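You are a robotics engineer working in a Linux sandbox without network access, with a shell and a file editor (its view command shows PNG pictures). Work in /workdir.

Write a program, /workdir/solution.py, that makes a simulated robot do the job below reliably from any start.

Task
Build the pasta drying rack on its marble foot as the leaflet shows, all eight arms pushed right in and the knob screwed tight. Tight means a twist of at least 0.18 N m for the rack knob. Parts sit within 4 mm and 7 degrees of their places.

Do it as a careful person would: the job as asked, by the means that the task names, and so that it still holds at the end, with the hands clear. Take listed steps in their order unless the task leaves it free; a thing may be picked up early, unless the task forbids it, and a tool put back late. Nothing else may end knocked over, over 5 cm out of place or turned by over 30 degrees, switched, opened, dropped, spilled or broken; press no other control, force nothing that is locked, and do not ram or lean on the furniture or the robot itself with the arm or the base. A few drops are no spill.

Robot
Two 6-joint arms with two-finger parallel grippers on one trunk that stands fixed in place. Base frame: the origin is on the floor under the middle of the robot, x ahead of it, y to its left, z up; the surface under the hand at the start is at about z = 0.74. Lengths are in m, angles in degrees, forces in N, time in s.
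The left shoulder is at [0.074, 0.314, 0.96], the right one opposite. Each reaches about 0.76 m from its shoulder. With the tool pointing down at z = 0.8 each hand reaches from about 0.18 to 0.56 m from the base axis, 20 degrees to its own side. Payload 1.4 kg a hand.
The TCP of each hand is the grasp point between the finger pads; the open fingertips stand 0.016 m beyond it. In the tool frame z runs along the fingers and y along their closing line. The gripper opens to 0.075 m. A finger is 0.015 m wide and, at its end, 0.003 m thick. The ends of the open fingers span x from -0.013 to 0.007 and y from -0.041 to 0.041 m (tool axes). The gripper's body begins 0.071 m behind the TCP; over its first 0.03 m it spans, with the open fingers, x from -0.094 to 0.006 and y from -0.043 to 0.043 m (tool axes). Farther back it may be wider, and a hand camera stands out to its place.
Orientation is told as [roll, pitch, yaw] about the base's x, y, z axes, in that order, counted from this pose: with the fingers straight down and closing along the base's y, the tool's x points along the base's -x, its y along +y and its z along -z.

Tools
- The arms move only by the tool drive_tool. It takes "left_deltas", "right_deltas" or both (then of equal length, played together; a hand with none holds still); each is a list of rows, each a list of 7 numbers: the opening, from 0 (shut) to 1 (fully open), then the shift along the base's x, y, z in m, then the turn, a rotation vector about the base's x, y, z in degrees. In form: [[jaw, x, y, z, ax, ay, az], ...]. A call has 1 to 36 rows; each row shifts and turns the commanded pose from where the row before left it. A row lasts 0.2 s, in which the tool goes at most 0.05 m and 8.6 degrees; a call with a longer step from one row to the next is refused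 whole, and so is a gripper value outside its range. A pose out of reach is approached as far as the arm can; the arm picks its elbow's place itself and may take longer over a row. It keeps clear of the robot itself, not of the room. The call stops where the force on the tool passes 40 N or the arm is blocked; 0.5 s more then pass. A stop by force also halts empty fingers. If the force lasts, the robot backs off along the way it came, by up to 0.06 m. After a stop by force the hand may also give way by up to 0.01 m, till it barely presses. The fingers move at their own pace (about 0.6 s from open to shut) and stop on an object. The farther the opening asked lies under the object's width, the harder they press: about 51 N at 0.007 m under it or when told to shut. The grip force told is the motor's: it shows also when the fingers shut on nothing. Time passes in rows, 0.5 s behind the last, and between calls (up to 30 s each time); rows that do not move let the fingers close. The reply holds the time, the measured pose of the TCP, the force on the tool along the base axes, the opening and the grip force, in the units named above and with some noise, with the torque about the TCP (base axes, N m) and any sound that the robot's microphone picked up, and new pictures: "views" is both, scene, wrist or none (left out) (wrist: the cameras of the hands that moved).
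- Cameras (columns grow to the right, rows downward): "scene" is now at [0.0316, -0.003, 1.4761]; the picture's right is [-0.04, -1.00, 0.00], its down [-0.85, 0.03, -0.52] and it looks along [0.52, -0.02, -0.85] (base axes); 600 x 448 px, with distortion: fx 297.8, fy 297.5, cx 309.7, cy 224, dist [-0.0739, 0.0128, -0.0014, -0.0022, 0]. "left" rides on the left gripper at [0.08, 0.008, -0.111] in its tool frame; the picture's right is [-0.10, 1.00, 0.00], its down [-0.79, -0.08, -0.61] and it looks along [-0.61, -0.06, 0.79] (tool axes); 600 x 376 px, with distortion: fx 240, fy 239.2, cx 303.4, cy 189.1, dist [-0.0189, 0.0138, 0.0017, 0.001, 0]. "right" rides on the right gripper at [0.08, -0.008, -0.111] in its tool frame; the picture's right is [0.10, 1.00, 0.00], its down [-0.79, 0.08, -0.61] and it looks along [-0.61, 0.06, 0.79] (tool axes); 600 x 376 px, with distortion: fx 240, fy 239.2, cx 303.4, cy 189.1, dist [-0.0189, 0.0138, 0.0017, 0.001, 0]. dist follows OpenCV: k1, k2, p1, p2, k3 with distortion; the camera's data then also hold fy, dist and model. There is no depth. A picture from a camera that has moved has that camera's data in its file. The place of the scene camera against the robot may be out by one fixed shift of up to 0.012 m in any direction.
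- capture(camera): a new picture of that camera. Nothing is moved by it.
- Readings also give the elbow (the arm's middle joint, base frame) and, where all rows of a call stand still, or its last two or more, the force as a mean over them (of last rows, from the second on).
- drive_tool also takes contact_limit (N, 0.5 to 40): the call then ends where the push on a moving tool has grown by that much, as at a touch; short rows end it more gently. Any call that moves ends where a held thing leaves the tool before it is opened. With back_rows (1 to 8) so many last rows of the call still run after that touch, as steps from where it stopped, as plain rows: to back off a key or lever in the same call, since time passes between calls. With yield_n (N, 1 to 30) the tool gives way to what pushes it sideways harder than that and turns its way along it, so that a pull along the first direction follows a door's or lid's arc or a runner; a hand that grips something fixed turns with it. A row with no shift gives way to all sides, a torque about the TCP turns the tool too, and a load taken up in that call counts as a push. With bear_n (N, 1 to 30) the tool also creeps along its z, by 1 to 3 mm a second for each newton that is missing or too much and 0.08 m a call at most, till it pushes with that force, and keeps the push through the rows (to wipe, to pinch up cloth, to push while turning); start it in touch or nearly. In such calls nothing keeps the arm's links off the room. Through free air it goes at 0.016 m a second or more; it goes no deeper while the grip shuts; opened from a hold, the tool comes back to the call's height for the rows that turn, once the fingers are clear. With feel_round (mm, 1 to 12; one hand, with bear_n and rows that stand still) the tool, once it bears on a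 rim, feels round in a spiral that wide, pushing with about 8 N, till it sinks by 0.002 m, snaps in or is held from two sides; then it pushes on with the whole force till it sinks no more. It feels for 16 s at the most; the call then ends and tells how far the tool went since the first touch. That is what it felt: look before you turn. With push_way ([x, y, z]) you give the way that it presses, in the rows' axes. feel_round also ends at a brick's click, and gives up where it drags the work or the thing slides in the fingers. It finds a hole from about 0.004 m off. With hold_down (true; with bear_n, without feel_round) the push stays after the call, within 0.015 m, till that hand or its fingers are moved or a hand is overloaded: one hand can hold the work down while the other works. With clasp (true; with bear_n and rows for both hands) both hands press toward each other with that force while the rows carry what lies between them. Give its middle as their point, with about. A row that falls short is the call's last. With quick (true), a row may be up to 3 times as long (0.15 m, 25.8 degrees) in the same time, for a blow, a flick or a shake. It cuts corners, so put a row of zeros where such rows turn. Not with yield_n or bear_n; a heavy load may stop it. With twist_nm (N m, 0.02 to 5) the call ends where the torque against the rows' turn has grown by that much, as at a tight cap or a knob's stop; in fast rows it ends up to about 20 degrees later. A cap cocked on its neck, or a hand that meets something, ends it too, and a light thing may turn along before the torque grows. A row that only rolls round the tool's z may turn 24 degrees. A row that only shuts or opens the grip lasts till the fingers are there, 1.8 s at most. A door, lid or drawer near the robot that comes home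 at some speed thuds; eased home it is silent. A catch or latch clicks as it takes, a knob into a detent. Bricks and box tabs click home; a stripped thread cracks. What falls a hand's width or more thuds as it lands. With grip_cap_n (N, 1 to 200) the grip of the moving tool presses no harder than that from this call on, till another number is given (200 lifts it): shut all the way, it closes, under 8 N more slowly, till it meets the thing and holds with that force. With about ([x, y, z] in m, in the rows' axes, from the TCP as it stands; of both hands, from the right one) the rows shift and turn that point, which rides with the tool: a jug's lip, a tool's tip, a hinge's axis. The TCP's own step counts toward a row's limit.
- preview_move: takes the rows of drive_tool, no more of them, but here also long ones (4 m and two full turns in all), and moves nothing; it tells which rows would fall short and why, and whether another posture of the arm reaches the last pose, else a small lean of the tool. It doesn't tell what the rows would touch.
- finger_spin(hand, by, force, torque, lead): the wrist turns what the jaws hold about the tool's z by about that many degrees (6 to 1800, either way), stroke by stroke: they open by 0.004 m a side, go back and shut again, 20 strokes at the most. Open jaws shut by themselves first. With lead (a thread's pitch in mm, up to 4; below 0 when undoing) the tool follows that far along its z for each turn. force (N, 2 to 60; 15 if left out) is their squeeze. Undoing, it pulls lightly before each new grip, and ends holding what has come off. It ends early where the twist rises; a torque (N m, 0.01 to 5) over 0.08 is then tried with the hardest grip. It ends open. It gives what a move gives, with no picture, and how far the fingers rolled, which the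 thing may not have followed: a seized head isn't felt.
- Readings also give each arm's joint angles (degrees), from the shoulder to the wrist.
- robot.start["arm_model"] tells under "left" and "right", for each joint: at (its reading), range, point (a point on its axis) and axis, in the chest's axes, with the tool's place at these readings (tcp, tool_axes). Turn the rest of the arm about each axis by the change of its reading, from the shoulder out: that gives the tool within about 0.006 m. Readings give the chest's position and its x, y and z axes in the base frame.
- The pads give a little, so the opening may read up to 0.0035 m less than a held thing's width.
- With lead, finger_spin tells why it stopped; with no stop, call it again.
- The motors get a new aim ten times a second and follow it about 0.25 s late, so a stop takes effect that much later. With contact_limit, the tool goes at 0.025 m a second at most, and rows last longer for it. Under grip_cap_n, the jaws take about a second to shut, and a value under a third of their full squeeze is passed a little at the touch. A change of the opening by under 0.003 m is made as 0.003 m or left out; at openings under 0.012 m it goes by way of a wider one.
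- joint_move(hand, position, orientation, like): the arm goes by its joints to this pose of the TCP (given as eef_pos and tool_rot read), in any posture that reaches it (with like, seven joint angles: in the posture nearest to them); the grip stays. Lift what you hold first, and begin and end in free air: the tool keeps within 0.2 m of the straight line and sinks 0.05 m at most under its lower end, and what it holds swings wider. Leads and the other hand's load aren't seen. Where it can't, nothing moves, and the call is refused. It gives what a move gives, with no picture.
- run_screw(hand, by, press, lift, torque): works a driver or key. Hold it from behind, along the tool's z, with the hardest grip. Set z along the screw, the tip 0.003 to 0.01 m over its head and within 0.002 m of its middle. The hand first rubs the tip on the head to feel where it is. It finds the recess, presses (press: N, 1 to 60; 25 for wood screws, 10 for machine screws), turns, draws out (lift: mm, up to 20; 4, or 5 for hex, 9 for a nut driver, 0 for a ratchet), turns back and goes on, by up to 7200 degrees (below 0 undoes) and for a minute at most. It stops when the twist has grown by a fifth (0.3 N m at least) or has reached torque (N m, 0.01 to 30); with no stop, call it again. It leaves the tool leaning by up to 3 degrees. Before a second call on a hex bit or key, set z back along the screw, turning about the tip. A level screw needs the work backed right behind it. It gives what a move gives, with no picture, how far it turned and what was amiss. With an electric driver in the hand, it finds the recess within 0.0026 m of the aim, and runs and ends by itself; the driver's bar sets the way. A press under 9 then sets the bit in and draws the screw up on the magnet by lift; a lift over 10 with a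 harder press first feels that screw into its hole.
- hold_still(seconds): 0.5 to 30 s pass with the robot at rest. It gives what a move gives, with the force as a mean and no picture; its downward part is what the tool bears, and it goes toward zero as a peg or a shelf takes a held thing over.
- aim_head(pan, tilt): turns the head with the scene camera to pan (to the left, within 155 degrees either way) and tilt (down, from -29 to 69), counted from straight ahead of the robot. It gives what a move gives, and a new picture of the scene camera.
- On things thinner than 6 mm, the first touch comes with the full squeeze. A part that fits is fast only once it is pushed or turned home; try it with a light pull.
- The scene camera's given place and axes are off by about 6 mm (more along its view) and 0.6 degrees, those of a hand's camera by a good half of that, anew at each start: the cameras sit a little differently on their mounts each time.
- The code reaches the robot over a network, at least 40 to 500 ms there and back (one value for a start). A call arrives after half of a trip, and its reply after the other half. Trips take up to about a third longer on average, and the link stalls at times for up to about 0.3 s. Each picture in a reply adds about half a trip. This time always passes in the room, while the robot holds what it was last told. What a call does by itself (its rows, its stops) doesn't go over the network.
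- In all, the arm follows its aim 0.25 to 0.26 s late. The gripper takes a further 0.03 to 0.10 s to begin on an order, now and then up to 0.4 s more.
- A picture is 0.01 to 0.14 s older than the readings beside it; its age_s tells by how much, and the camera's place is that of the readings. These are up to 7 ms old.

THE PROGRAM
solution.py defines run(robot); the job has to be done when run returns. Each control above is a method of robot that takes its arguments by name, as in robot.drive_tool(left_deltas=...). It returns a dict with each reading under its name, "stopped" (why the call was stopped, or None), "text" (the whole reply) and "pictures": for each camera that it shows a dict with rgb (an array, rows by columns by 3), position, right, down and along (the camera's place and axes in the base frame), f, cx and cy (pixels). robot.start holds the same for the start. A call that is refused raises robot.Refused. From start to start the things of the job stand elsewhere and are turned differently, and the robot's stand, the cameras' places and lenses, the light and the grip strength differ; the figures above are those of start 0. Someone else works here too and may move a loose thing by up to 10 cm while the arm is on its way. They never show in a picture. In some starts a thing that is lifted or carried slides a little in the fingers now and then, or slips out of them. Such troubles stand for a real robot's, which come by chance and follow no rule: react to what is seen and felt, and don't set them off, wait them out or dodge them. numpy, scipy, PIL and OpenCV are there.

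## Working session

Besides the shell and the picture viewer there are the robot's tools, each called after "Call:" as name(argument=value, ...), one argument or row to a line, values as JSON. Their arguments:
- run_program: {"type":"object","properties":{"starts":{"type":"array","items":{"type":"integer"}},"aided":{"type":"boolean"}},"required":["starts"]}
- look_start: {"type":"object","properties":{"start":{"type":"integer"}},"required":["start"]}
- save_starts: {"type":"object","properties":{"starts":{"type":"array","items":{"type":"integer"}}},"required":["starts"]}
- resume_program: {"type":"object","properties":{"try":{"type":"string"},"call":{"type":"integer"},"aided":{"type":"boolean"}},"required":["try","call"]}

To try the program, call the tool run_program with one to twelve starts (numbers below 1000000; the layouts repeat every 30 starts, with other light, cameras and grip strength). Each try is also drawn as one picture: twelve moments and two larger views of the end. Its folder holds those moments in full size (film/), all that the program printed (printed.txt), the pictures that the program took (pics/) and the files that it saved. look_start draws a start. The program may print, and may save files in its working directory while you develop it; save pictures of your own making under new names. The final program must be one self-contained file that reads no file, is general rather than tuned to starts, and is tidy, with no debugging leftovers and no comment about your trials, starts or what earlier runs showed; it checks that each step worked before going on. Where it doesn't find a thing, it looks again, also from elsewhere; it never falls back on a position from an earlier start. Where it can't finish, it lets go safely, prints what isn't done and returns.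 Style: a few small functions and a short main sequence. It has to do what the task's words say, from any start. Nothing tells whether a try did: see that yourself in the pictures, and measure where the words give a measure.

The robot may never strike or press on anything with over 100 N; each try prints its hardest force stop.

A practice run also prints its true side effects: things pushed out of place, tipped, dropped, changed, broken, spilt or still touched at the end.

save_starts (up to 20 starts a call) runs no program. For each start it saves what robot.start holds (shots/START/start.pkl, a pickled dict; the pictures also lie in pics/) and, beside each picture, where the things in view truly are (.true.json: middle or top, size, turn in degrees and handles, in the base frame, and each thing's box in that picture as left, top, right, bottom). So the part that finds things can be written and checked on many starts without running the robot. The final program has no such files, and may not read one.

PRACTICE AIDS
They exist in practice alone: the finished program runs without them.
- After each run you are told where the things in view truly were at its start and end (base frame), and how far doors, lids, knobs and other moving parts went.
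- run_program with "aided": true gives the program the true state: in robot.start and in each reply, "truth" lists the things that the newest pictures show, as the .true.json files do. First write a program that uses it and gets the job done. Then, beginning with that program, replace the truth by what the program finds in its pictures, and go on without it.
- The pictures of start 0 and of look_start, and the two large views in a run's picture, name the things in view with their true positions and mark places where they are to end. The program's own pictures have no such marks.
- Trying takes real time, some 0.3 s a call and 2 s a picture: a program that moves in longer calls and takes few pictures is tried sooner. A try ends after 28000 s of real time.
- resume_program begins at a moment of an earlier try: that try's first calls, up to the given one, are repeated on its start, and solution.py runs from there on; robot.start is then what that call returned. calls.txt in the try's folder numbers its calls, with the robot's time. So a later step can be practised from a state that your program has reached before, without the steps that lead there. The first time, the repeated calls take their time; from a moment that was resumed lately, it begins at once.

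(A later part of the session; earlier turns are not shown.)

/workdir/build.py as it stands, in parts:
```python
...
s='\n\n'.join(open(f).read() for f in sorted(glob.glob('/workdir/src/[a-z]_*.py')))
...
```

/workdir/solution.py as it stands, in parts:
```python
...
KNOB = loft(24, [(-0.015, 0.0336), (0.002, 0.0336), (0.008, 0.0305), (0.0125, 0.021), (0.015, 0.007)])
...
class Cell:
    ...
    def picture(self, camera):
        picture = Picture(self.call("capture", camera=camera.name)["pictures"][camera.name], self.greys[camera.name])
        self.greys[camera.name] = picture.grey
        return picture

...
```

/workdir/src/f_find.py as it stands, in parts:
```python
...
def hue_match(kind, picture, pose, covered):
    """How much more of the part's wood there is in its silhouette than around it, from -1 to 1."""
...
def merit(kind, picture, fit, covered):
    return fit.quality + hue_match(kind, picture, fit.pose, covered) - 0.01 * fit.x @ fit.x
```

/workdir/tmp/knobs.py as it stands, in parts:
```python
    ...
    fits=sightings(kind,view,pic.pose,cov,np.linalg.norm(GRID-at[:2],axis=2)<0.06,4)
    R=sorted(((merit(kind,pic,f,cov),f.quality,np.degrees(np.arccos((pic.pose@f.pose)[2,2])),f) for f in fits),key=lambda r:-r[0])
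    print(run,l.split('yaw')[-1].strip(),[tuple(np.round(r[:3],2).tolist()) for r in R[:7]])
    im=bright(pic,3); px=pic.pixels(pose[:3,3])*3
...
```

```bash
cd /workdir && cat src/i_job.py src/j_main.py
```

```text
# ---------------------------------------------------------------- foot and post

IN_SOCKET = spreads(0.4, np.array([0.6, 0.6, 2.5]))
ON_POST = spreads(np.array([0.5, 0.5, 0.8]), np.array([1.8, 1.8, 3.0]))
IN_HOLE = spreads(0.7, np.array([1.2, 1.2, 2.2]))
UPWARD = spreads(np.array([0, 0, 3.0]), 0)
POST_DROP = 0.02


def learn_arms(cell):
    """Finds the parts, and learns the arms' flaws from pictures of the foot in different postures."""
    for arm in cell.arms:
        cell.park(arm)
    cell.survey()
    for arm in cell.arms:
        foot = find(cell, arm, "marble foot")
        for swing, pitch, roll, distance in ((0, 45, 0, 0.17), (40, 60, 30, 0.14), (-40, 60, -30, 0.14),
                                             (0, 75, 0, 0.28), (-25, 30, 50, 0.13), (25, 35, -50, 0.2)):
            centre = foot.position + Z * BLOCK_TOP
            pose = behind(tool_at(centre, bearing_from(arm, centre) + swing, pitch, roll), distance)
            if spare(arm, pose) > 4 and cell.clearance_test(arm)(pose) > 0.02:
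                cell.travel(arm, pose)
                cell.confirm([arm.camera], foot)
        cell.park(arm)
    cell.take_stock(cell.head)


def choose_site(cell):
    """A free place between the two boards where both hands can work."""
    left = np.median([part.position[1] for part in cell.loose("rack arm")] or [0.28])
    right = np.median([part.position[1] for part in cell.loose("rack post")] or [-0.3])
    others = np.vstack([part.shape.at(part.pose).edges[:, :3] for part in cell.loose() if part.shape is not FOOT])

    def cost(site):
        room = cdist([site], others).min()
        return np.hypot(site[0] - 0.455, site[1] - np.clip((left + right - 0.05) / 2, -0.12, -0.03)) + 3 * max(0, 0.13 - room)
    return min((np.array([x, y, TABLE]) for x in np.arange(0.38, 0.58, 0.01) for y in np.arange(-0.2, 0.1, 0.01)), key=cost)


def place_foot(cell):
    """Slides the foot to its site, square to the right arm."""
    if cell.site is None:
        cell.site = choose_site(cell)
    arm = cell.left if cell.right.load or (cell.loose("marble foot") or [cell.right])[0].pose[1, 3] > 0.05 else cell.right
    foot = find(cell, arm, "marble foot")
    angle, options = wrap(bearing_from(cell.right, cell.site) - yaw_of(foot), 90), []
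    for head in yaw_of(foot) + np.arange(0, 360, 90):
        for pitch in (25, 35, 45, 52):
            start = tool_at(foot.position + Z * 0.046, head, pitch)
            end = tool_at(cell.site + Z * 0.046, head + angle, pitch)
            options.append((pitch / 5, [start, shifted(start, Z * 0.07), end, shifted(end, Z * 0.07)], start))
    grip = inv(foot.pose) @ cheapest(cell, arm, options, [foot], FULL_GAP)
    close_in(cell, arm, foot, grip, FULL_GAP)
    shut_on(cell, arm, foot, grip, 0.056)
    cell.look(arm.camera, foot)
    cell.drive(arm, [shifted(swung(arm.pose, foot.position, angle), (cell.site - foot.position) * [1, 1, 0])], 0.012)
    release(cell, arm, None, standing(*foot.position[:2], TABLE, yaw_of(foot)), 2 * ON_TABLE, FULL_GAP)
    draw_back(cell, arm, 0, 0.07)
    cell.confirm([arm.camera], foot)
    if np.linalg.norm(foot.position - cell.site) > 0.03:
        raise Trouble("the foot did not come along")
    cell.rack = {"marble foot": foot}
    if arm is cell.left:
        cell.park(arm)


def best_seat(cell, arm, part, base, height, period, lifts):
    """The upright pose on a base, turned as the fit allows, that suits the holding hand best."""
    options = []
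    for angle in range(0, 360, period):
        seat = standing(0, 0, height, angle)
        tool = tool_for(arm, part, base.pose @ seat)
        cost = abs(wrap(hand_heading(tool) - bearing_from(arm, base.position))) / 3
        options.append((cost, [shifted(tool, Z * up) for up in lifts], seat))
    return cheapest(cell, arm, options, cell.parts)


def post_grips(cell, post):
    """Grips between the cradles, leaning so that the arm can also stand the post up."""
    foot = cell.rack["marble foot"]
    for along in (0.104, 0.112):
        for pitch in (-12, -9, -6, -4):
            upright = tool_at(foot.position + Z * (POST_DROP + SOCKET_FLOOR + along),
                              bearing_from(cell.right, foot.position), 90 + pitch)
            if (reach := spare(cell.right, upright)) > 3:
                yield 3 * max(0, 14 - reach), tool_at(carry(post.pose, Z * along) + Z * 0.001, bearing(post.pose[:3, 2]), pitch)


def fit_post(cell):
    """Sets the post's tenon into the socket, and lets it slide home between loose fingers."""
    if not cell.rack:
        place_foot(cell)
    arm, eye, foot = cell.right, cell.left.camera, cell.rack["marble foot"]
    if "rack post" not in cell.rack:
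        post = take(cell, arm, "rack post", post_grips, 0.028, 0.042)
        seat = best_seat(cell, arm, post, foot, SOCKET_FLOOR, 90, (POST_DROP, 0.06))
        fitting = Fitting(arm, foot, seat, BLOCK_TOP - SOCKET_FLOOR)
        cell.travel(arm, fitting.tool(0.06))
        sides = Sides(cell, foot.position + Z * 0.065, hand_heading(arm.pose) - 150, hand_heading(arm.pose) - 75)
        hold_in_view(cell, sides, post)
        line_up(cell, fitting, sides, 0.001)
        lead_in(cell, fitting, eye, POST_DROP, 0.0035, sway=0.003)
        let_settle(cell, fitting, IN_SOCKET, 0.036, 0.06)
    check_seated(cell, cell.rack["rack post"])


def let_settle(cell, fitting, spread, *gaps):
    """Lets a part go, to slide onto its seat, and takes the hand away."""
    cell.rack[fitting.part.name] = fitting.part
    release(cell, fitting.arm, fitting.base, fitting.base.pose @ fitting.seat, spread, gaps[0])
    for gap in gaps[1:]:
        cell.set_jaw(fitting.arm, gap)
    draw_back(cell, fitting.arm, 0.055, 0.03)


def check_seated(cell, part):
    part.loosen(UPWARD)
    cell.confirm([cell.left.camera, cell.right.camera], part, *(other for other in cell.rack.values() if other is not part))
    L('seated', mm(part.offset))
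    if part.offset[2] > 0.003:
        raise Trouble(f"the {part.name} is not down on its seat")


# ---------------------------------------------------------------- hubs, spacer, washer and knob

# height of its middle on the post, degrees after which its fit repeats, width, height of the pads over its middle
RINGS = {"light hub": (SHOULDER + 0.015, 90, 0.06, 0.005), "wooden spacer": (SHOULDER + 0.05, 30, 0.034, 0.008),
         "dark hub": (SHOULDER + 0.085, 90, 0.06, 0.005), "wooden washer": (SHOULDER + 0.104, 30, 0.044, 0.001),
         "rack knob": (SHOULDER + 0.123, 10, 0.034, 0.0)}


def ring_grips(_, part):
    """Grips from behind and above; flatter ones, with the fingertips only, reach farther."""
    _, period, _, pads = RINGS[part.name]
    if part.pose[2, 2] < 0.5:
        return []
    holes = 45 * (part.name == "dark hub")
    return [(cost + 2000 * up + 6 * (period == 90 and angle % 90 != holes),
             behind(part.pose @ tool_at(Z * (pads + up), angle, pitch), back))
            for angle in range(0, 360, 45 if period == 90 else 15) for up in (0, 0.003, 0.006, 0.008)
            for cost, pitch, back in ((0, 48, 0.006), (6, 42, 0.006), (5, 53, 0.006), (20, 34, 0.005), (25, 56, 0.012),
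                                      (50, 56, 0.018))]


def bring_over_post(cell, name, rise=0.0):
    """Takes a part and holds it in line with the post, just over its stud."""
    arm, eye, post = cell.right, cell.left.camera, cell.rack["rack post"]
    height, period, width, _ = RINGS[name]
    part = take(cell, arm, name, ring_grips, width, min(width + 0.018, FULL_GAP))
    mouth = POST_TOP - part.shape.edges[:, 2].min() - height - rise
    seat = best_seat(cell, arm, part, post, height + rise, period, (min(mouth, 0.03), mouth + 0.025))
    fitting = Fitting(arm, post, seat, mouth)
    cell.travel(arm, fitting.tool(mouth + 0.025))
    watch(cell, cell.left, carry(post.pose, Z * (POST_TOP - 0.02)), hand_heading(arm.pose) - 90, 65)
    hold_in_view(cell, [eye, arm.camera], part)
    line_up(cell, fitting, [eye, arm.camera], 0.0007)
    return fitting


def slip_on(cell, name):
    """Leads a ring down the post as far as the hand has room, and lets it go."""
    arm = cell.right
    if name not in cell.rack:
        fitting = bring_over_post(cell, name)
        clearance = cell.clearance_test(arm, [fitting.part])
        lowest = next((up for up in np.arange(0.001, 0.06, 0.002) if clearance(fitting.tool(up)) > 0.002), 0.06)
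        lead_in(cell, fitting, cell.left.camera, min(lowest, fitting.mouth - 0.012), 0.007)
        let_settle(cell, fitting, ON_POST, min(arm.width + 0.02, FULL_GAP))
    check_seated(cell, cell.rack[name])


def set_knob(cell):
    """Sets the knob onto the stud, down to where its thread begins."""
    if "rack knob" not in cell.rack:
        fitting = bring_over_post(cell, "rack knob", 0.008)
        lead_in(cell, fitting, cell.left.camera, -0.003, 0.0055)
        let_settle(cell, fitting, spreads(0.5, 1.0), 0.045)
    check_seated(cell, cell.rack["rack knob"])


def tighten_knob(cell):
    """Turns the knob stroke by stroke, until two strokes in a row end against its twist."""
    arm, post, knob = cell.right, cell.rack["rack post"], cell.rack["rack knob"]
    middle, stops = bearing_from(arm, post.position), 0
    if cell.tight:
        return

    def grip(head):
        return behind(tool_at(knob.position + Z * 0.0035, head, 48), 0.004)
    close_in(cell, arm, knob, inv(knob.pose) @ grip(middle), 0.045)
    for _ in range(40):
        cell.drive(arm, [grip(head) for head in np.linspace(hand_heading(arm.pose), middle + 50, 15)], 0.045)
        cell.look(arm.camera, cell.rack["dark hub"], cell.rack["wooden washer"], knob)
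        L('start', mm(step_between(arm.pose, grip(middle + 50))))
        settle(cell, arm, grip(middle + 50), 0.0018)
        cell.set_jaw(arm, 0.0)
        if abs(arm.gap - 0.034) > 0.004:
            raise Lost(knob)
        stopped = cell.drive(arm, [grip(head) for head in np.linspace(middle + 50, middle - 50, 45 if stops else 22)[1:]],
                             0.045, twist_nm=0.3)
        turned = middle + 50 - hand_heading(arm.pose)
        L('stroke', round(turned), stopped, G.reply['right_torque'])
        stops = stops + 1 if stopped and "torque" in stopped else 0
        cell.set_jaw(arm, 0.045)
        knob.rest = shifted(knob.rest, -Z * min(THREAD_PITCH * turned / 360, knob_gap(cell) + 0.0005))
        if stops >= 2 and turned < 25:
            break
    draw_back(cell, arm, 0.05, 0.03)
    knob.loosen(UPWARD)
    cell.confirm([cell.left.camera, arm.camera], knob, cell.rack["dark hub"], cell.rack["wooden washer"])
    L('knob gap', knob_gap(cell))
    if stops < 2 or knob_gap(cell) > 0.002:
        raise Trouble("the knob is not tight")
    cell.tight = True


def knob_gap(cell):
    return (inv(cell.rack["wooden washer"].pose) @ cell.rack["rack knob"].pose)[2, 3] - 0.019


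# ---------------------------------------------------------------- the arms

SHORT = 0.0017, 0.0022, 0.003
DROOP = frame(X * 0.07, turn(Y * -3)) @ frame(-X * 0.07)


def holes_of(hub):
    """The seats of a hub's four arms; their x runs into the holes."""
    skew = 45 if hub.name == "dark hub" else 0
    return [standing(0, 0, 0, skew + 90 * k) @ frame(X * (HUB_FACE + ARM_END - HOLE_DEPTH), turn(Z * 180))
            for k in range(4)]


def dowel_in(cell, hub, seat):
    return next((part for part in cell.on(hub) if np.linalg.norm(part.position - carry(hub.pose, seat[:3, 3])) < 0.04), None)


def dowel_grips(_, dowel):
    """Grips behind the middle, from either end."""
    return [(abs(pitch - 45) + abs(lean) / 2 + 2000 * up,
             behind(frame(dowel.position - 0.025 * tip, turn(tip * lean)) @ tool_at(Z * up, bearing(tip), pitch), 0.005))
            for tip in (dowel.pose[:3, 0], -dowel.pose[:3, 0]) for pitch in (38, 45, 50)
            for lean in range(-30, 31, 10) for up in (0, 0.002, 0.005, 0.008)]


def take_dowel(cell):
    """Takes a dowel, and counts its x toward the fingertips and its z upward from them."""
    arm = cell.left
    dowel = take(cell, arm, "rack arm", dowel_grips, 0.012, 0.026)
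    tip = dowel.pose[:3, 0] * np.sign(dowel.pose[:3, 0] @ arm.pose[:3, 2])
    up = unit(np.cross(tip, arm.pose[:3, 1]))
    dowel.rest = dowel.rest @ frame(rotation=dowel.pose[:3, :3].T @ np.c_[tip, np.cross(up, tip), up])
    return dowel


def turn_rack(cell, last, angle):
    """Turns the rack by its top, by a stroke that ends with the hand at about that heading."""
    arm, foot = cell.right, cell.rack["marble foot"]
    handle = cell.rack.get("dark hub", cell.rack["rack post"])
    height, gap = (SPINDLE_TOP - 0.016, 0.04) if handle.shape is POST else (0.009, FULL_GAP)
    flats = 90 * round((last - min(angle, 90) - yaw_of(handle)) / 90)
    close_in(cell, arm, handle, behind(tool_at(Z * height, flats, 48), 0.004), gap)
    cell.set_jaw(arm, 0.0)
    angle, start, centre, cell.tight = min(angle, 97), arm.pose, foot.position, False
    home = np.clip(cell.site - centre, -0.015, 0.015) * [1, 1, 0]
    cell.drive(arm, [shifted(swung(start, centre, share * (angle + 5)), share * home)
                     for share in np.linspace(0, 1, int(abs(angle) / 5.5) + 2)[1:]], 0.034)
    cell.drive(arm, [swung(arm.pose, centre, -3)])
    angle = wrap(hand_heading(arm.pose) - hand_heading(start)) - 2
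    foot.place(None, standing(*(centre + home)[:2], TABLE, yaw_of(foot) + angle), ON_TABLE * [4, 4, 0.4, 0.8, 0.8, 4])
    for part in cell.on(foot):
        part.jostle()
    cell.set_jaw(arm, gap)
    glide(cell, arm, behind(arm.pose, 0.05))


def present(cell, hub, seats):
    """Turns the nearest of these holes toward the left hand, and has the right hand watch it. Gives its seat."""
    dark = hub.name == "dark hub"
    last = bearing_from(cell.right, cell.site) + (50 if dark else 42)
    way = last - (135 if dark else 90)
    for _ in range(5):
        angle, seat = min((((way - bearing((hub.pose @ seat)[:3, 0]) + 20) % 360 - 20, seat) for seat in seats),
                          key=lambda pair: pair[0])
        if abs(angle) < 14:
            break
        turn_rack(cell, last, angle)
    head = bearing((hub.pose @ seat)[:3, 0])
    options = [(400 * far + abs(pitch - 48) - 200 * up, [pose], pose)
               for far, pitch, up in product((0.07, 0.1, 0.13, 0.16), (48, 56, 64), (0.045, 0.02, 0))
               for pose in [behind(tool_at(hub.position + Z * up, head + 90, pitch), far)]]
    cell.right.jaw = 0.4
    cell.travel(cell.right, cheapest(cell, cell.right, options, gap=0.03, margin=0.008))
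    cell.confirm([cell.right.camera], hub, cell.rack["rack post"], cell.rack["marble foot"])
    return seat


def short_by(dowel, hub, seat):
    """How far a dowel is from the bottom of its hole."""
    return -(inv(hub.pose @ seat) @ dowel.pose)[0, 3]


def gauge(cell, camera, picture, dowel, seat):
    """Measures how deep a dowel sits, by its free end. Tells whether the dowel was seen, and whether its end was."""
    whole = cell.measure(camera, picture, dowel)
    dowel.loosen(np.r_[0.004 * np.abs(seat[:3, 0]), 0, 0, 0])
    return whole, cell.measure(camera, picture, dowel, FREE_END)


def push_home(cell, fitting, limit):
    """Pushes the held dowel in, so far that the rack's play is taken up, and lets go."""
    arm, eye, hub, dowel, seat = cell.left, cell.right.camera, fitting.base, fitting.part, fitting.seat
    glide(cell, arm, fitting.tool(-0.008), pace=0.003)
    L('pushed', mm(fitting.miss()))
    release(cell, arm, hub, hub.pose @ seat @ DROOP, IN_HOLE, 0.03, about=carry(seat, X * 0.07))
    glide(cell, arm, behind(arm.pose, 0.06))
    shaken(cell, arm)
    picture = cell.picture(eye)
    cell.measure(eye, picture, hub)
    whole, end = gauge(cell, eye, picture, dowel, seat)
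    if not any([whole, end, cell.look(arm.camera, hub, dowel)[1]]):
        cell.mislay(dowel)
        raise Lost(dowel)
    L('in', end, mm(-(inv(hub.pose @ seat) @ dowel.pose)[:3, 3]))
    if short_by(dowel, hub, seat) < limit and (end or limit > SHORT[0]):
        cell.right_in.add(dowel)


def fit_dowel(cell, hub, seats):
    arm, eye = cell.left, cell.right.camera
    dowel = take_dowel(cell)
    fitting = Fitting(arm, hub, present(cell, hub, seats), HOLE_DEPTH, X, X * ARM_END)
    cell.travel(arm, shifted(fitting.tool(0.06), Z * 0.02))
    hold_in_view(cell, [eye, arm.camera], dowel)
    line_up(cell, fitting, [eye, arm.camera], 0.001)
    lead_in(cell, fitting, eye, 0.005, 0.008, sway=0.0025)
    push_home(cell, fitting, SHORT[0])
    cell.setbacks = 0


def push_again(cell, hub, seats):
    """Takes a close look at a dowel that may stand out, and pushes it until it is right in."""
    arm, eye, seat = cell.left, cell.right.camera, present(cell, hub, seats)
    dowel, grip = dowel_in(cell, hub, seat), behind(tool_at(-0.025 * X, 0, 45), 0.005)
    whole, end = gauge(cell, eye, cell.picture(eye), dowel, seat)
    L('close look', whole, end, short_by(dowel, hub, seat))
    if not whole and not end and not cell.look(cell.head, dowel)[0]:
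        cell.mislay(dowel)
        return
    if end and short_by(dowel, hub, seat) < 0.0012:
        cell.right_in.add(dowel)
    for limit in SHORT[1:]:
        if dowel not in cell.right_in:
            close_in(cell, arm, dowel, grip, 0.03)
            shut_on(cell, arm, dowel, grip, 0.012)
            cell.look(arm.camera, dowel)
            push_home(cell, Fitting(arm, hub, seat, HOLE_DEPTH, X, X * ARM_END), limit)


def fit_arms(cell, name):
    """Fills the holes of a hub, and pushes again on any arm that is not known to be right in."""
    hub = cell.rack[name]
    for _ in range(14):
        dowels = [(dowel_in(cell, hub, seat), seat) for seat in holes_of(hub)]
        doubtful = [seat for dowel, seat in dowels if dowel and dowel not in cell.right_in]
        empty = [seat for dowel, seat in dowels if dowel is None]
        if doubtful and cell.left.load is None:
            push_again(cell, hub, doubtful)
        elif empty:
            fit_dowel(cell, hub, empty)
        else:
            return
    raise Trouble(f"not all arms are right in the {name}")


def survey_arms(cell):
    """Looks at the whole rack from above, and notes the arms that may have worked loose."""
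    for arm in cell.arms:
        cell.park(arm)
    picture = cell.picture(cell.head)
    for part in cell.on(cell.rack["marble foot"]):
        part.loosen(part.slack * [0.5, 0.5, 0.5, 0.3, 0.3, 1])
        cell.measure(cell.head, picture, part)
    for hub in cell.rack["light hub"], cell.rack["dark hub"]:
        for seat in holes_of(hub):
            dowel = dowel_in(cell, hub, seat)
            if dowel and not (all(gauge(cell, cell.head, picture, dowel, seat)) and short_by(dowel, hub, seat) < SHORT[1]):
                cell.right_in.discard(dowel)
            L('check', dowel and round(1000 * short_by(dowel, hub, seat), 1), dowel in cell.right_in)
# ---------------------------------------------------------------- the job

STEPS = (("finding the parts", learn_arms), ("placing the foot", place_foot), ("the post", fit_post),
         ("the light hub", slip_on, "light hub"), ("the lower arms", fit_arms, "light hub"),
         ("the spacer", slip_on, "wooden spacer"), ("the dark hub", slip_on, "dark hub"),
         ("the upper arms", fit_arms, "dark hub"), ("the washer", slip_on, "wooden washer"),
         ("the knob", set_knob), ("tightening the knob", tighten_knob), ("checking the arms", survey_arms),
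         ("the upper arms' last push", fit_arms, "dark hub"), ("the lower arms' last push", fit_arms, "light hub"),
         ("the knob's last twist", tighten_knob))


def back_off(cell, arm):
    """Frees a hand from whatever it is near, keeping what it carries."""
    if arm.load is None and arm.jaw == 0:
        cell.set_jaw(arm, min(arm.gap + 0.015, FULL_GAP))
    clearance = cell.clearance_test(arm)
    if clearance(arm.pose) < 0.02:
        ways = [behind(arm.pose, 0.05), shifted(arm.pose, Z * 0.05),
                shifted(arm.pose, -0.05 * heading(hand_heading(arm.pose)))]
        cell.drive(arm, [max(ways, key=lambda pose: clearance(pose) + min(spare(arm, pose), 0))], 0.012)


def persist(cell, step, *arguments):
    """Does a step, beginning it anew after a setback."""
    cell.setbacks = 0
    for _ in range(20):
        try:
            return step(cell, *arguments)
        except Trouble as trouble:
            L('TROUBLE', repr(trouble), [f.name for f in traceback.extract_tb(trouble.__traceback__)][1:])
            reason, crowded = str(trouble), isinstance(trouble, OutOfReach)
            if isinstance(trouble, Lost) and list(cell.rack.values()) == [trouble.part]:
                cell.rack = {}
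        for arm in cell.arms:
            with suppress(Trouble):
                back_off(cell, arm)
                if arm.load and cell.setbacks % 3 == 2:
                    put_down(cell, arm, arm.taken_at)
                if crowded and not arm.load:
                    cell.park(arm)
        cell.setbacks += 1
        if cell.setbacks > 6:
            break
    raise Trouble(reason)


def clear_hands(cell):
    for arm in cell.arms:
        with suppress(Trouble):
            back_off(cell, arm)
            if arm.load:
                put_down(cell, arm, arm.taken_at)
            cell.park(arm)


def run(robot):
    cell = Cell(robot)
    for index, (_, step, *arguments) in enumerate(STEPS):
        try:
            persist(cell, step, *arguments)
        except Trouble as trouble:
            print(f"Stopped: {trouble}. Not done:", ", ".join(title for title, *_ in STEPS[index:]))
            break
    else:
        print("The rack is built: all eight arms are in and the knob is tight.")
    clear_hands(cell)
```

```bash
cd /workdir && sed -e 's/(merit(kind,pic,f,cov),f.quality,np.degrees(np.arccos((pic.pose@f.pose)\[2,2\])),f)/(merit(kind,pic,f,cov),f.quality,np.degrees(np.arccos((pic.pose@f.pose)[2,2])),f,f.count)/' -e 's/\[tuple(np.round(r\[:3\],2).tolist()) for r in R\[:7\]\]/[(*np.round(r[:3],2).tolist(),r[4]) for r in R[:7]]/' tmp/knobs.py > tmp/knobs2.py && python3 tmp/knobs2.py; cat tmp/regress.py; cat build.py
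```

```text
039_start313 60.0 tilt 180 [(1.55, 0.83, 177.37, 82), (1.45, 0.71, 1.59, 48), (1.36, 0.64, 86.06, 73), (1.28, 0.53, 91.5, 76), (1.22, 0.49, 87.37, 54), (1.21, 0.48, 89.93, 55), (1.2, 0.64, 2.18, 57)]
039_start314 64.0 tilt 172 [(1.71, 0.94, 6.46, 50), (1.63, 0.92, 11.01, 51), (1.6, 0.86, 174.73, 81), (1.41, 0.62, 88.29, 49), (1.31, 0.54, 95.23, 56), (1.26, 0.54, 88.34, 50), (1.25, 0.54, 86.78, 56)]
039_start320 84.0 tilt 180 [(1.55, 0.87, 3.19, 54), (1.5, 0.86, 178.63, 85), (1.47, 0.83, 91.88, 55), (1.24, 0.63, 84.62, 53), (1.18, 0.55, 94.36, 82), (1.15, 0.54, 90.43, 88), (1.14, 0.51, 86.89, 80)]
039_start324 81.0 tilt 90 [(1.65, 0.82, 87.48, 80), (1.47, 0.68, 2.75, 45), (1.32, 0.57, 88.67, 42), (1.29, 0.49, 90.13, 82), (1.27, 0.49, 91.3, 45), (1.27, 0.48, 177.48, 81), (1.22, 0.44, 85.79, 47)]
039_start315 -174.0 tilt 0 [(1.54, 0.64, 6.77, 54), (1.35, 0.51, 91.59, 55), (1.32, 0.45, 87.86, 69), (1.31, 0.46, 85.03, 82), (1.3, 0.4, 85.26, 79), (1.27, 0.43, 94.49, 83), (1.26, 0.43, 175.91, 87)]
039_start323 -72.0 tilt 0 [(1.61, 0.91, 4.12, 53), (1.42, 0.75, 85.27, 52), (1.41, 0.67, 89.91, 49), (1.39, 0.63, 90.56, 51), (1.26, 0.6, 174.11, 85), (1.22, 0.54, 91.78, 53), (1.19, 0.54, 88.23, 87)]
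039_start323 131.0 tilt 45 [(1.73, 0.86, 45.93, 79), (1.45, 0.75, 45.9, 83), (1.24, 0.56, 46.81, 84), (0.97, 0.46, 45.28, 84), (0.94, 0.57, 40.97, 87), (0.92, 0.41, 14.28, 91), (0.85, 0.52, 41.16, 83)]
039_start313 -137.0 tilt 120 [(1.05, 0.65, 35.47, 46), (1.05, 0.67, 16.05, 43), (1.04, 0.66, 37.12, 45), (1.03, 0.6, 45.22, 41), (1.03, 0.59, 35.72, 51), (0.99, 0.58, 15.71, 49), (0.99, 0.65, 34.13, 47)]
exec(open('/workdir/tmp/base.py').read())
import os
M=[]
def L(*a): M.append((a[1],float(a[2])))
def vs_truth(p): return ''
for d in sorted(glob.glob('shots/*'),key=lambda d:int(d[6:]))[int(sys.argv[1])::3]:
    st=pickle.load(open(d+'/start.pkl','rb')); cell=Cell(types.SimpleNamespace(start=st)); M.clear()
    pic=Picture(st['pictures']['scene']); cell.head.place(None,pic.pose,spreads(7,0.6)); cell.table=table_top(pic,pic.pose); cell.search(cell.head,pic)
    T=json.load(open(glob.glob(d+'/**/*scene.true.json',recursive=True)[0])); T=T['things'] if isinstance(T,dict) else T
    tr=[t.get('centre',t.get('middle')) for t in T if t['name']=='rack arm']; ds=cell.loose('rack arm')
    print(d,len(tr),len(ds),'worst %.0f'%(1000*cdist([p.position for p in ds],tr).min(1).max()),'least merit',min(m for n,m in M if n=='rack arm'),cell.missing(),flush=True)
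"""build.py [experiment.py]: joins src/*.py (and a practice harness) into solution.py; without a harness the log lines are left out"""
import glob,sys
s='\n\n'.join(open(f).read() for f in sorted(glob.glob('/workdir/src/[a-z]_*.py')))
if not sys.argv[1:]:
    s=''.join(l for l in s.splitlines(True) if not l.strip().startswith('L(') and l.strip()!='self.fit = fit')
for f in sys.argv[1:]: s+='\n\n'+open(f).read()
open('/workdir/solution.py','w').write(s); compile(s,'s','exec')
```

```bash
cd /workdir && cat src/a_geom.py src/d_arm.py | head -120; cat exp/harness.py exp/full.py
```

```text
from contextlib import suppress
from copy import copy
from itertools import product

import cv2
import numpy as np
from scipy.spatial import ConvexHull
from scipy.spatial.distance import cdist
from scipy.spatial.transform import Rotation

# ---------------------------------------------------------------- geometry

X, Y, Z = np.eye(3)
TOOL_DOWN = np.diag([-1.0, 1.0, -1.0])


def unit(v):
    v = np.asarray(v, float)
    return v / np.maximum(np.linalg.norm(v, axis=-1, keepdims=True), 1e-12)


def turn(vector):
    """Rotation matrix of a rotation vector in degrees."""
    return cv2.Rodrigues(np.radians(np.asarray(vector, float)))[0]


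def turn_of(matrix):
    return Rotation.from_matrix(matrix[:3, :3]).as_rotvec(degrees=True)


def frame(position=(0, 0, 0), rotation=None):
    pose = np.eye(4)
    pose[:3, 3] = position
    if rotation is not None:
        pose[:3, :3] = rotation
    return pose


def standing(x, y, z, yaw):
    return frame((x, y, z), turn(Z * yaw))


def inv(pose):
    return frame(-pose[:3, :3].T @ pose[:3, 3], pose[:3, :3].T)


def carry(pose, points):
    return np.asarray(points) @ pose[:3, :3].T + pose[:3, 3]


def nudged(pose, step):
    """The pose shifted by step[:3] and turned about its origin by step[3:], in the outer axes."""
    return frame(pose[:3, 3] + step[:3], turn(step[3:]) @ pose[:3, :3])


def step_between(a, b):
    return np.r_[b[:3, 3] - a[:3, 3], turn_of(b[:3, :3] @ a[:3, :3].T)]


def bearing(vector):
    return float(np.degrees(np.arctan2(vector[1], vector[0])))


def heading(angle):
    return turn(Z * angle) @ X


def wrap(angle, period=360.0):
    return (angle + period / 2) % period - period / 2


# ---------------------------------------------------------------- shapes


class Shape:
    """Points along the edges of a thing, the convex solids it is made of, and the corners of the wooden ones.

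    An edge row holds: point, direction, the normals of its two faces, roundness, material."""

    size_doubt, spacing = 0.004, 1.0

    def __init__(self, edges, solids=(), corners=()):
        self.edges, self.solids, self.corners = edges, list(solids), list(corners)

    def __add__(self, other):
        return Shape(np.vstack([self.edges, other.edges]), self.solids + other.solids, self.corners + other.corners)

    def at(self, pose):
        edges = self.edges.copy()
        edges[:, :12] = (edges[:, :12].reshape(-1, 3) @ pose[:3, :3].T).reshape(-1, 12)
        edges[:, :3] += pose[:3, 3]
        return Shape(edges, [planes @ inv(pose) for planes in self.solids], [carry(pose, c) for c in self.corners])

    def only(self, keep):
        return Shape(self.edges[keep(self.edges[:, :3])], self.solids)


WOOD, STONE, BORE = range(3)


def ring(sides, width, bevel=0.0):
    """Corners of a regular polygon, given its width across flats; a bevel cuts its corners off."""
    angle = (np.arange(sides) + 0.5) * 2 * np.pi / sides
    corners = np.c_[np.cos(angle), np.sin(angle), np.zeros(sides)] * width / 2 / np.cos(np.pi / sides)
    if not bevel:
        return corners
    cut = [corners + bevel * unit(np.roll(corners, k, 0) - corners) for k in (1, -1)]
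    return np.stack(cut, 1).reshape(-1, 3)


def edge_rows(a, b, face, other, rounded, material, step):
    count = max(1, round(np.linalg.norm(b - a) / step))
    points = a + np.outer((np.arange(count) + 0.5) / count, b - a)
    return np.c_[points, np.tile(np.r_[unit(b - a), face, other, rounded, material], (count, 1))]


def hull_planes(points):
    return np.unique(ConvexHull(points).equations.round(6), axis=0)


# ---- practice harness
import sys,time,pickle,types,traceback,os
np.set_printoptions(precision=1,suppress=True,linewidth=220)
_m=types.ModuleType('sol'); sys.modules['sol']=_m
for _k,_v in list(globals().items()):
    if isinstance(_v,type) and _v.__module__==__name__: _v.__module__='sol'; setattr(_m,_k,_v)
_log=open('log.txt','w'); _raw=open('raw.pkl','wb'); G=types.SimpleNamespace(n=0,truth=[],k=0,t=0,reply=None,pic=None)
def L(*a): print(f'[{G.n} {G.t:.0f}s]',*a,file=_log,flush=True)
def mm(s): return '('+' '.join('%.1f'%v for v in np.r_[np.asarray(s[:3])*1000])+(' | '+' '.join('%.1f'%v for v in s[3:]) if len(s)>3 else '')+')'
def true_pose(t):
    T=standing(*t['centre'],t['yaw'])
    if t['name']=='rack post': T=T@frame((0,0,0),turn(X*-90))@frame(-Z*0.1415)
    if t['name']=='marble foot': T=T@frame(-Z*0.026)
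    return T
def centre_of(p): return carry(p.pose,Z*{'rack post':0.1415,'marble foot':0.026}.get(p.name,0))
def truth_of(p):
    c=[t for t in G.truth if t['name']==p.name]
    return min(c,key=lambda t:np.linalg.norm(t['centre']-centre_of(p))) if c else None
def vs_truth(p):
    t=truth_of(p)
    return 'est-true '+mm(centre_of(p)-t['centre'])+' yaw %s tilt %s'%(t['yaw'],t['tilt']) if t else ''
G.depth={}
def depths():
    T={t['name']:t for t in G.truth}; out=[]
    for t in G.truth:
        if t['name']=='rack arm' and t['centre'][2]>0.85:
            n='dark hub' if t['centre'][2]>0.975 else 'light hub'; h=T.get(n); f=T.get('marble foot') or T.get('rack post')
            if h:
                v=np.subtract(t['centre'],h['centre'])*1000
                if np.linalg.norm(v)<104: out.append((n[0],round(bearing(v)),round(float(np.linalg.norm(v)),1)))
    s=' '.join('%s%d:%.1f'%o for o in sorted(out))
    if s and s!=G.depth: G.depth=s; L('DEPTH',s,[(n[:6],T[n]['yaw'],T[n]['tilt']) for n in ('marble foot','light hub','dark hub') if n in T])
class Spy:
    def __init__(s,r): s.r=r; s.start=r.start; s.Refused=r.Refused
    def __getattr__(s,n):
        f=getattr(s.r,n)
        def g(**k):
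            G.n+=1; o=f(**k); G.reply=o; G.t=o.get('time',G.t)
            if o.get('pictures') and o.get('truth'): G.truth=o['truth']; depths()
            if n!='capture':
                pickle.dump((G.n,n,k,{a:b for a,b in o.items() if a not in('pictures','truth')}),_raw); _raw.flush()
                d=''
                for h in('left','right'):
                    if h+'_deltas' in k:
                        a=np.array(k[h+'_deltas']); d+=f"{h[0].upper()} {len(a)}r {mm(a[:,1:].sum(0))} -> {mm(o[h+'_eef_pos']) if h+'_eef_pos' in o else ''} F{o.get(h+'_mean force',o.get(h+'_contact_force'))} T{o.get(h+'_torque')} gap {o.get(h+'_finger_gap')} "
                ex={a:np.round(b,2).tolist() for a,b in k.items() if 'deltas' not in a}
                snd=[l for l in o['text'].split('\n') if any(w in l.lower() for w in('sound','heard','felt','click','thud','crack','short'))]
                L('  ',n if n!='drive_tool' else '',d,ex or '',o.get('stopped') or '',snd or '')
            return o
        return g
_measure=Cell.measure
def measure(self,camera,picture,part,shape=None):
    before=inv(camera.pose)@part.pose; R=camera.pose[:3,:3]; view=self.view(camera,picture,part)
    res=_measure(self,camera,picture,part,shape); f=self.fit; s=step_between(before,f.pose); G.k+=1
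    L(f'#{G.k} {camera.name} sees {part.name}: {res} q{f.quality:.2f} n{f.count} |x|{np.linalg.norm(f.x):.1f} step',mm(np.r_[R@s[:3],R@s[3:]]),vs_truth(part))
    os.makedirs('m',exist_ok=True)
    pickle.dump((picture.rgb.astype(np.uint8),{k:getattr(picture,k) for k in('pose','focal','centre','dist','grey')},view.solids,view.balls,part.name,before,f.pose,f.root,camera.name,res),open(f'm/{G.k}.pkl','wb'))
    return res
Cell.measure=measure
def checkpoint(name,cell,*state):
    r=cell.robot; cell.robot=None; cell.fit=None
    pickle.dump((cell,state,G.n,G.k),open(f'cp_{name}.pkl','wb')); cell.robot=r; L('=== checkpoint',name,'call',G.n)
def restore(path,robot):
    cell,state,G.n,G.k=pickle.load(open(path,'rb')); cell.robot=Spy(robot)
    for p in cell.parts: p.shape=SHAPES[p.name]
    cell.kinds={n:KINDS[n].fallen() if hasattr(cell,"kinds") and len(cell.kinds[n].rests)>len(KINDS[n].rests) else KINDS[n] for n in KINDS}
    return cell,state
SHAPES={'marble foot':FOOT,'rack post':POST,'light hub':LIGHT_HUB,'dark hub':DARK_HUB,'wooden spacer':SPACER,'wooden washer':WASHER,'rack knob':KNOB,'rack arm':DOWEL}
def named(cell,n): return [p for p in cell.parts if p.name==n]
class Watchdog(BaseException): pass
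def _alarm(*a): raise Watchdog()
real_run=run
def run(robot):
    import signal,threading
    signal.signal(signal.SIGALRM,_alarm); signal.alarm(globals().get('LIMIT',1500))
    t=threading.Timer(globals().get('LIMIT',1500)+60,lambda:os._exit(1)); t.daemon=True; t.start()
    try: main(robot)
    except (Exception,Watchdog) as e:
        L(traceback.format_exc()); print('EXC',repr(e)[:150])

def true_report(cell):
    cell.picture(cell.head); T={t['name']:t for t in G.truth}; out=[]
    for t in G.truth:
        if t['name']=='rack arm' and t['centre'][2]>0.85:
            h=T.get('dark hub' if t['centre'][2]>0.975 else 'light hub')
            if h: v=np.subtract(t['centre'],h['centre'])*1000; out.append('%s r%.1f dz%.0f'%(h['name'][0],np.linalg.norm(v),v[2]))
    L('TRUE',out,[(n,T[n]['centre'],T[n]['tilt'],T[n]['yaw']) for n in SHAPES if n in T and n!='rack arm' and (T[n]['centre'][2]>0.85 or n=='marble foot')])

def steps(cell,first=0,last=99):
    for i,(title,step,*a) in enumerate(STEPS):
        if first<=i<=last:
            L('=== step',i,title); persist(cell,step,*a); checkpoint(str(i),cell)
    clear_hands(cell); true_report(cell); print('done')
LIMIT=5000
def main(robot): steps(Cell(Spy(robot)))
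```

```bash
cd /workdir && python3 - <<'E'
p='src/f_find.py'; s=open(p).read()
old='''    return fit.quality + hue_match(kind, picture, fit.pose, covered) - 0.01 * fit.x @ fit.x
'''
new='''    upturned = kind.shape is KNOB and (picture.pose @ fit.pose)[2, 2] < -0.8  # the same outline, and a bore besides
    return fit.quality + hue_match(kind, picture, fit.pose, covered) - 0.01 * fit.x @ fit.x + 0.16 * upturned
'''
assert old in s; open(p,'w').write(s.replace(old,new))
E
python3 build.py && python3 tmp/knobs2.py | cut -c1-150; awk 'length>120{print FILENAME": "FNR": "length}' src/*.py; python3 -m pyflakes solution.py 2>&1 | head; grep -n "L(\|G\.\|vs_truth\|mm(" solution.py | head
```

```text
039_start313 60.0 tilt 180 [(1.71, 0.83, 177.37, 82), (1.45, 0.71, 1.59, 48), (1.36, 0.64, 86.06, 73), (1.28, 0.53, 91.5, 76), (1.22, 0.49, 87.37, 54)
039_start314 64.0 tilt 172 [(1.76, 0.86, 174.73, 81), (1.71, 0.94, 6.46, 50), (1.63, 0.92, 11.01, 51), (1.41, 0.62, 88.29, 49), (1.31, 0.54, 95.23, 56
039_start320 84.0 tilt 180 [(1.66, 0.86, 178.63, 85), (1.55, 0.87, 3.19, 54), (1.47, 0.83, 91.88, 55), (1.24, 0.63, 84.62, 53), (1.18, 0.55, 94.36, 82
039_start324 81.0 tilt 90 [(1.65, 0.82, 87.48, 80), (1.47, 0.68, 2.75, 45), (1.43, 0.48, 177.48, 81), (1.32, 0.57, 88.67, 42), (1.29, 0.49, 90.13, 82)
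039_start315 -174.0 tilt 0 [(1.54, 0.64, 6.77, 54), (1.42, 0.43, 175.91, 87), (1.35, 0.51, 91.59, 55), (1.32, 0.45, 87.86, 69), (1.31, 0.46, 85.03, 82
039_start323 -72.0 tilt 0 [(1.61, 0.91, 4.12, 53), (1.42, 0.6, 174.11, 85), (1.42, 0.75, 85.27, 52), (1.41, 0.67, 89.91, 49), (1.39, 0.63, 90.56, 51),
039_start323 131.0 tilt 45 [(1.73, 0.86, 45.93, 79), (1.45, 0.75, 45.9, 83), (1.24, 0.56, 46.81, 84), (0.97, 0.46, 45.28, 84), (0.94, 0.57, 40.97, 87)
039_start313 -137.0 tilt 120 [(1.05, 0.65, 35.47, 46), (1.05, 0.67, 16.05, 43), (1.04, 0.66, 37.12, 45), (1.03, 0.6, 45.22, 41), (1.03, 0.59, 35.72, 5
src/b_vision.py: 229: 121
src/c_parts.py: 37: 122
src/c_parts.py: 39: 122
src/c_parts.py: 62: 123
src/g_cell.py: 144: 123
src/g_cell.py: 156: 124
src/g_cell.py: 159: 125
src/g_cell.py: 188: 122
src/h_hand.py: 69: 121
src/h_hand.py: 175: 125
src/h_hand.py: 184: 125
src/h_hand.py: 185: 131
src/h_hand.py: 189: 125
src/h_hand.py: 221: 121
src/h_hand.py: 234: 126
src/h_hand.py: 237: 126
src/h_hand.py: 251: 121
src/h_hand.py: 267: 121
src/h_hand.py: 271: 134
src/i_job.py: 36: 126
src/i_job.py: 37: 124
src/i_job.py: 44: 122
src/i_job.py: 86: 128
src/i_job.py: 118: 124
src/i_job.py: 199: 122
src/i_job.py: 235: 125
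src/i_job.py: 241: 121
src/i_job.py: 387: 123
python3.13: No module named pyflakes
```

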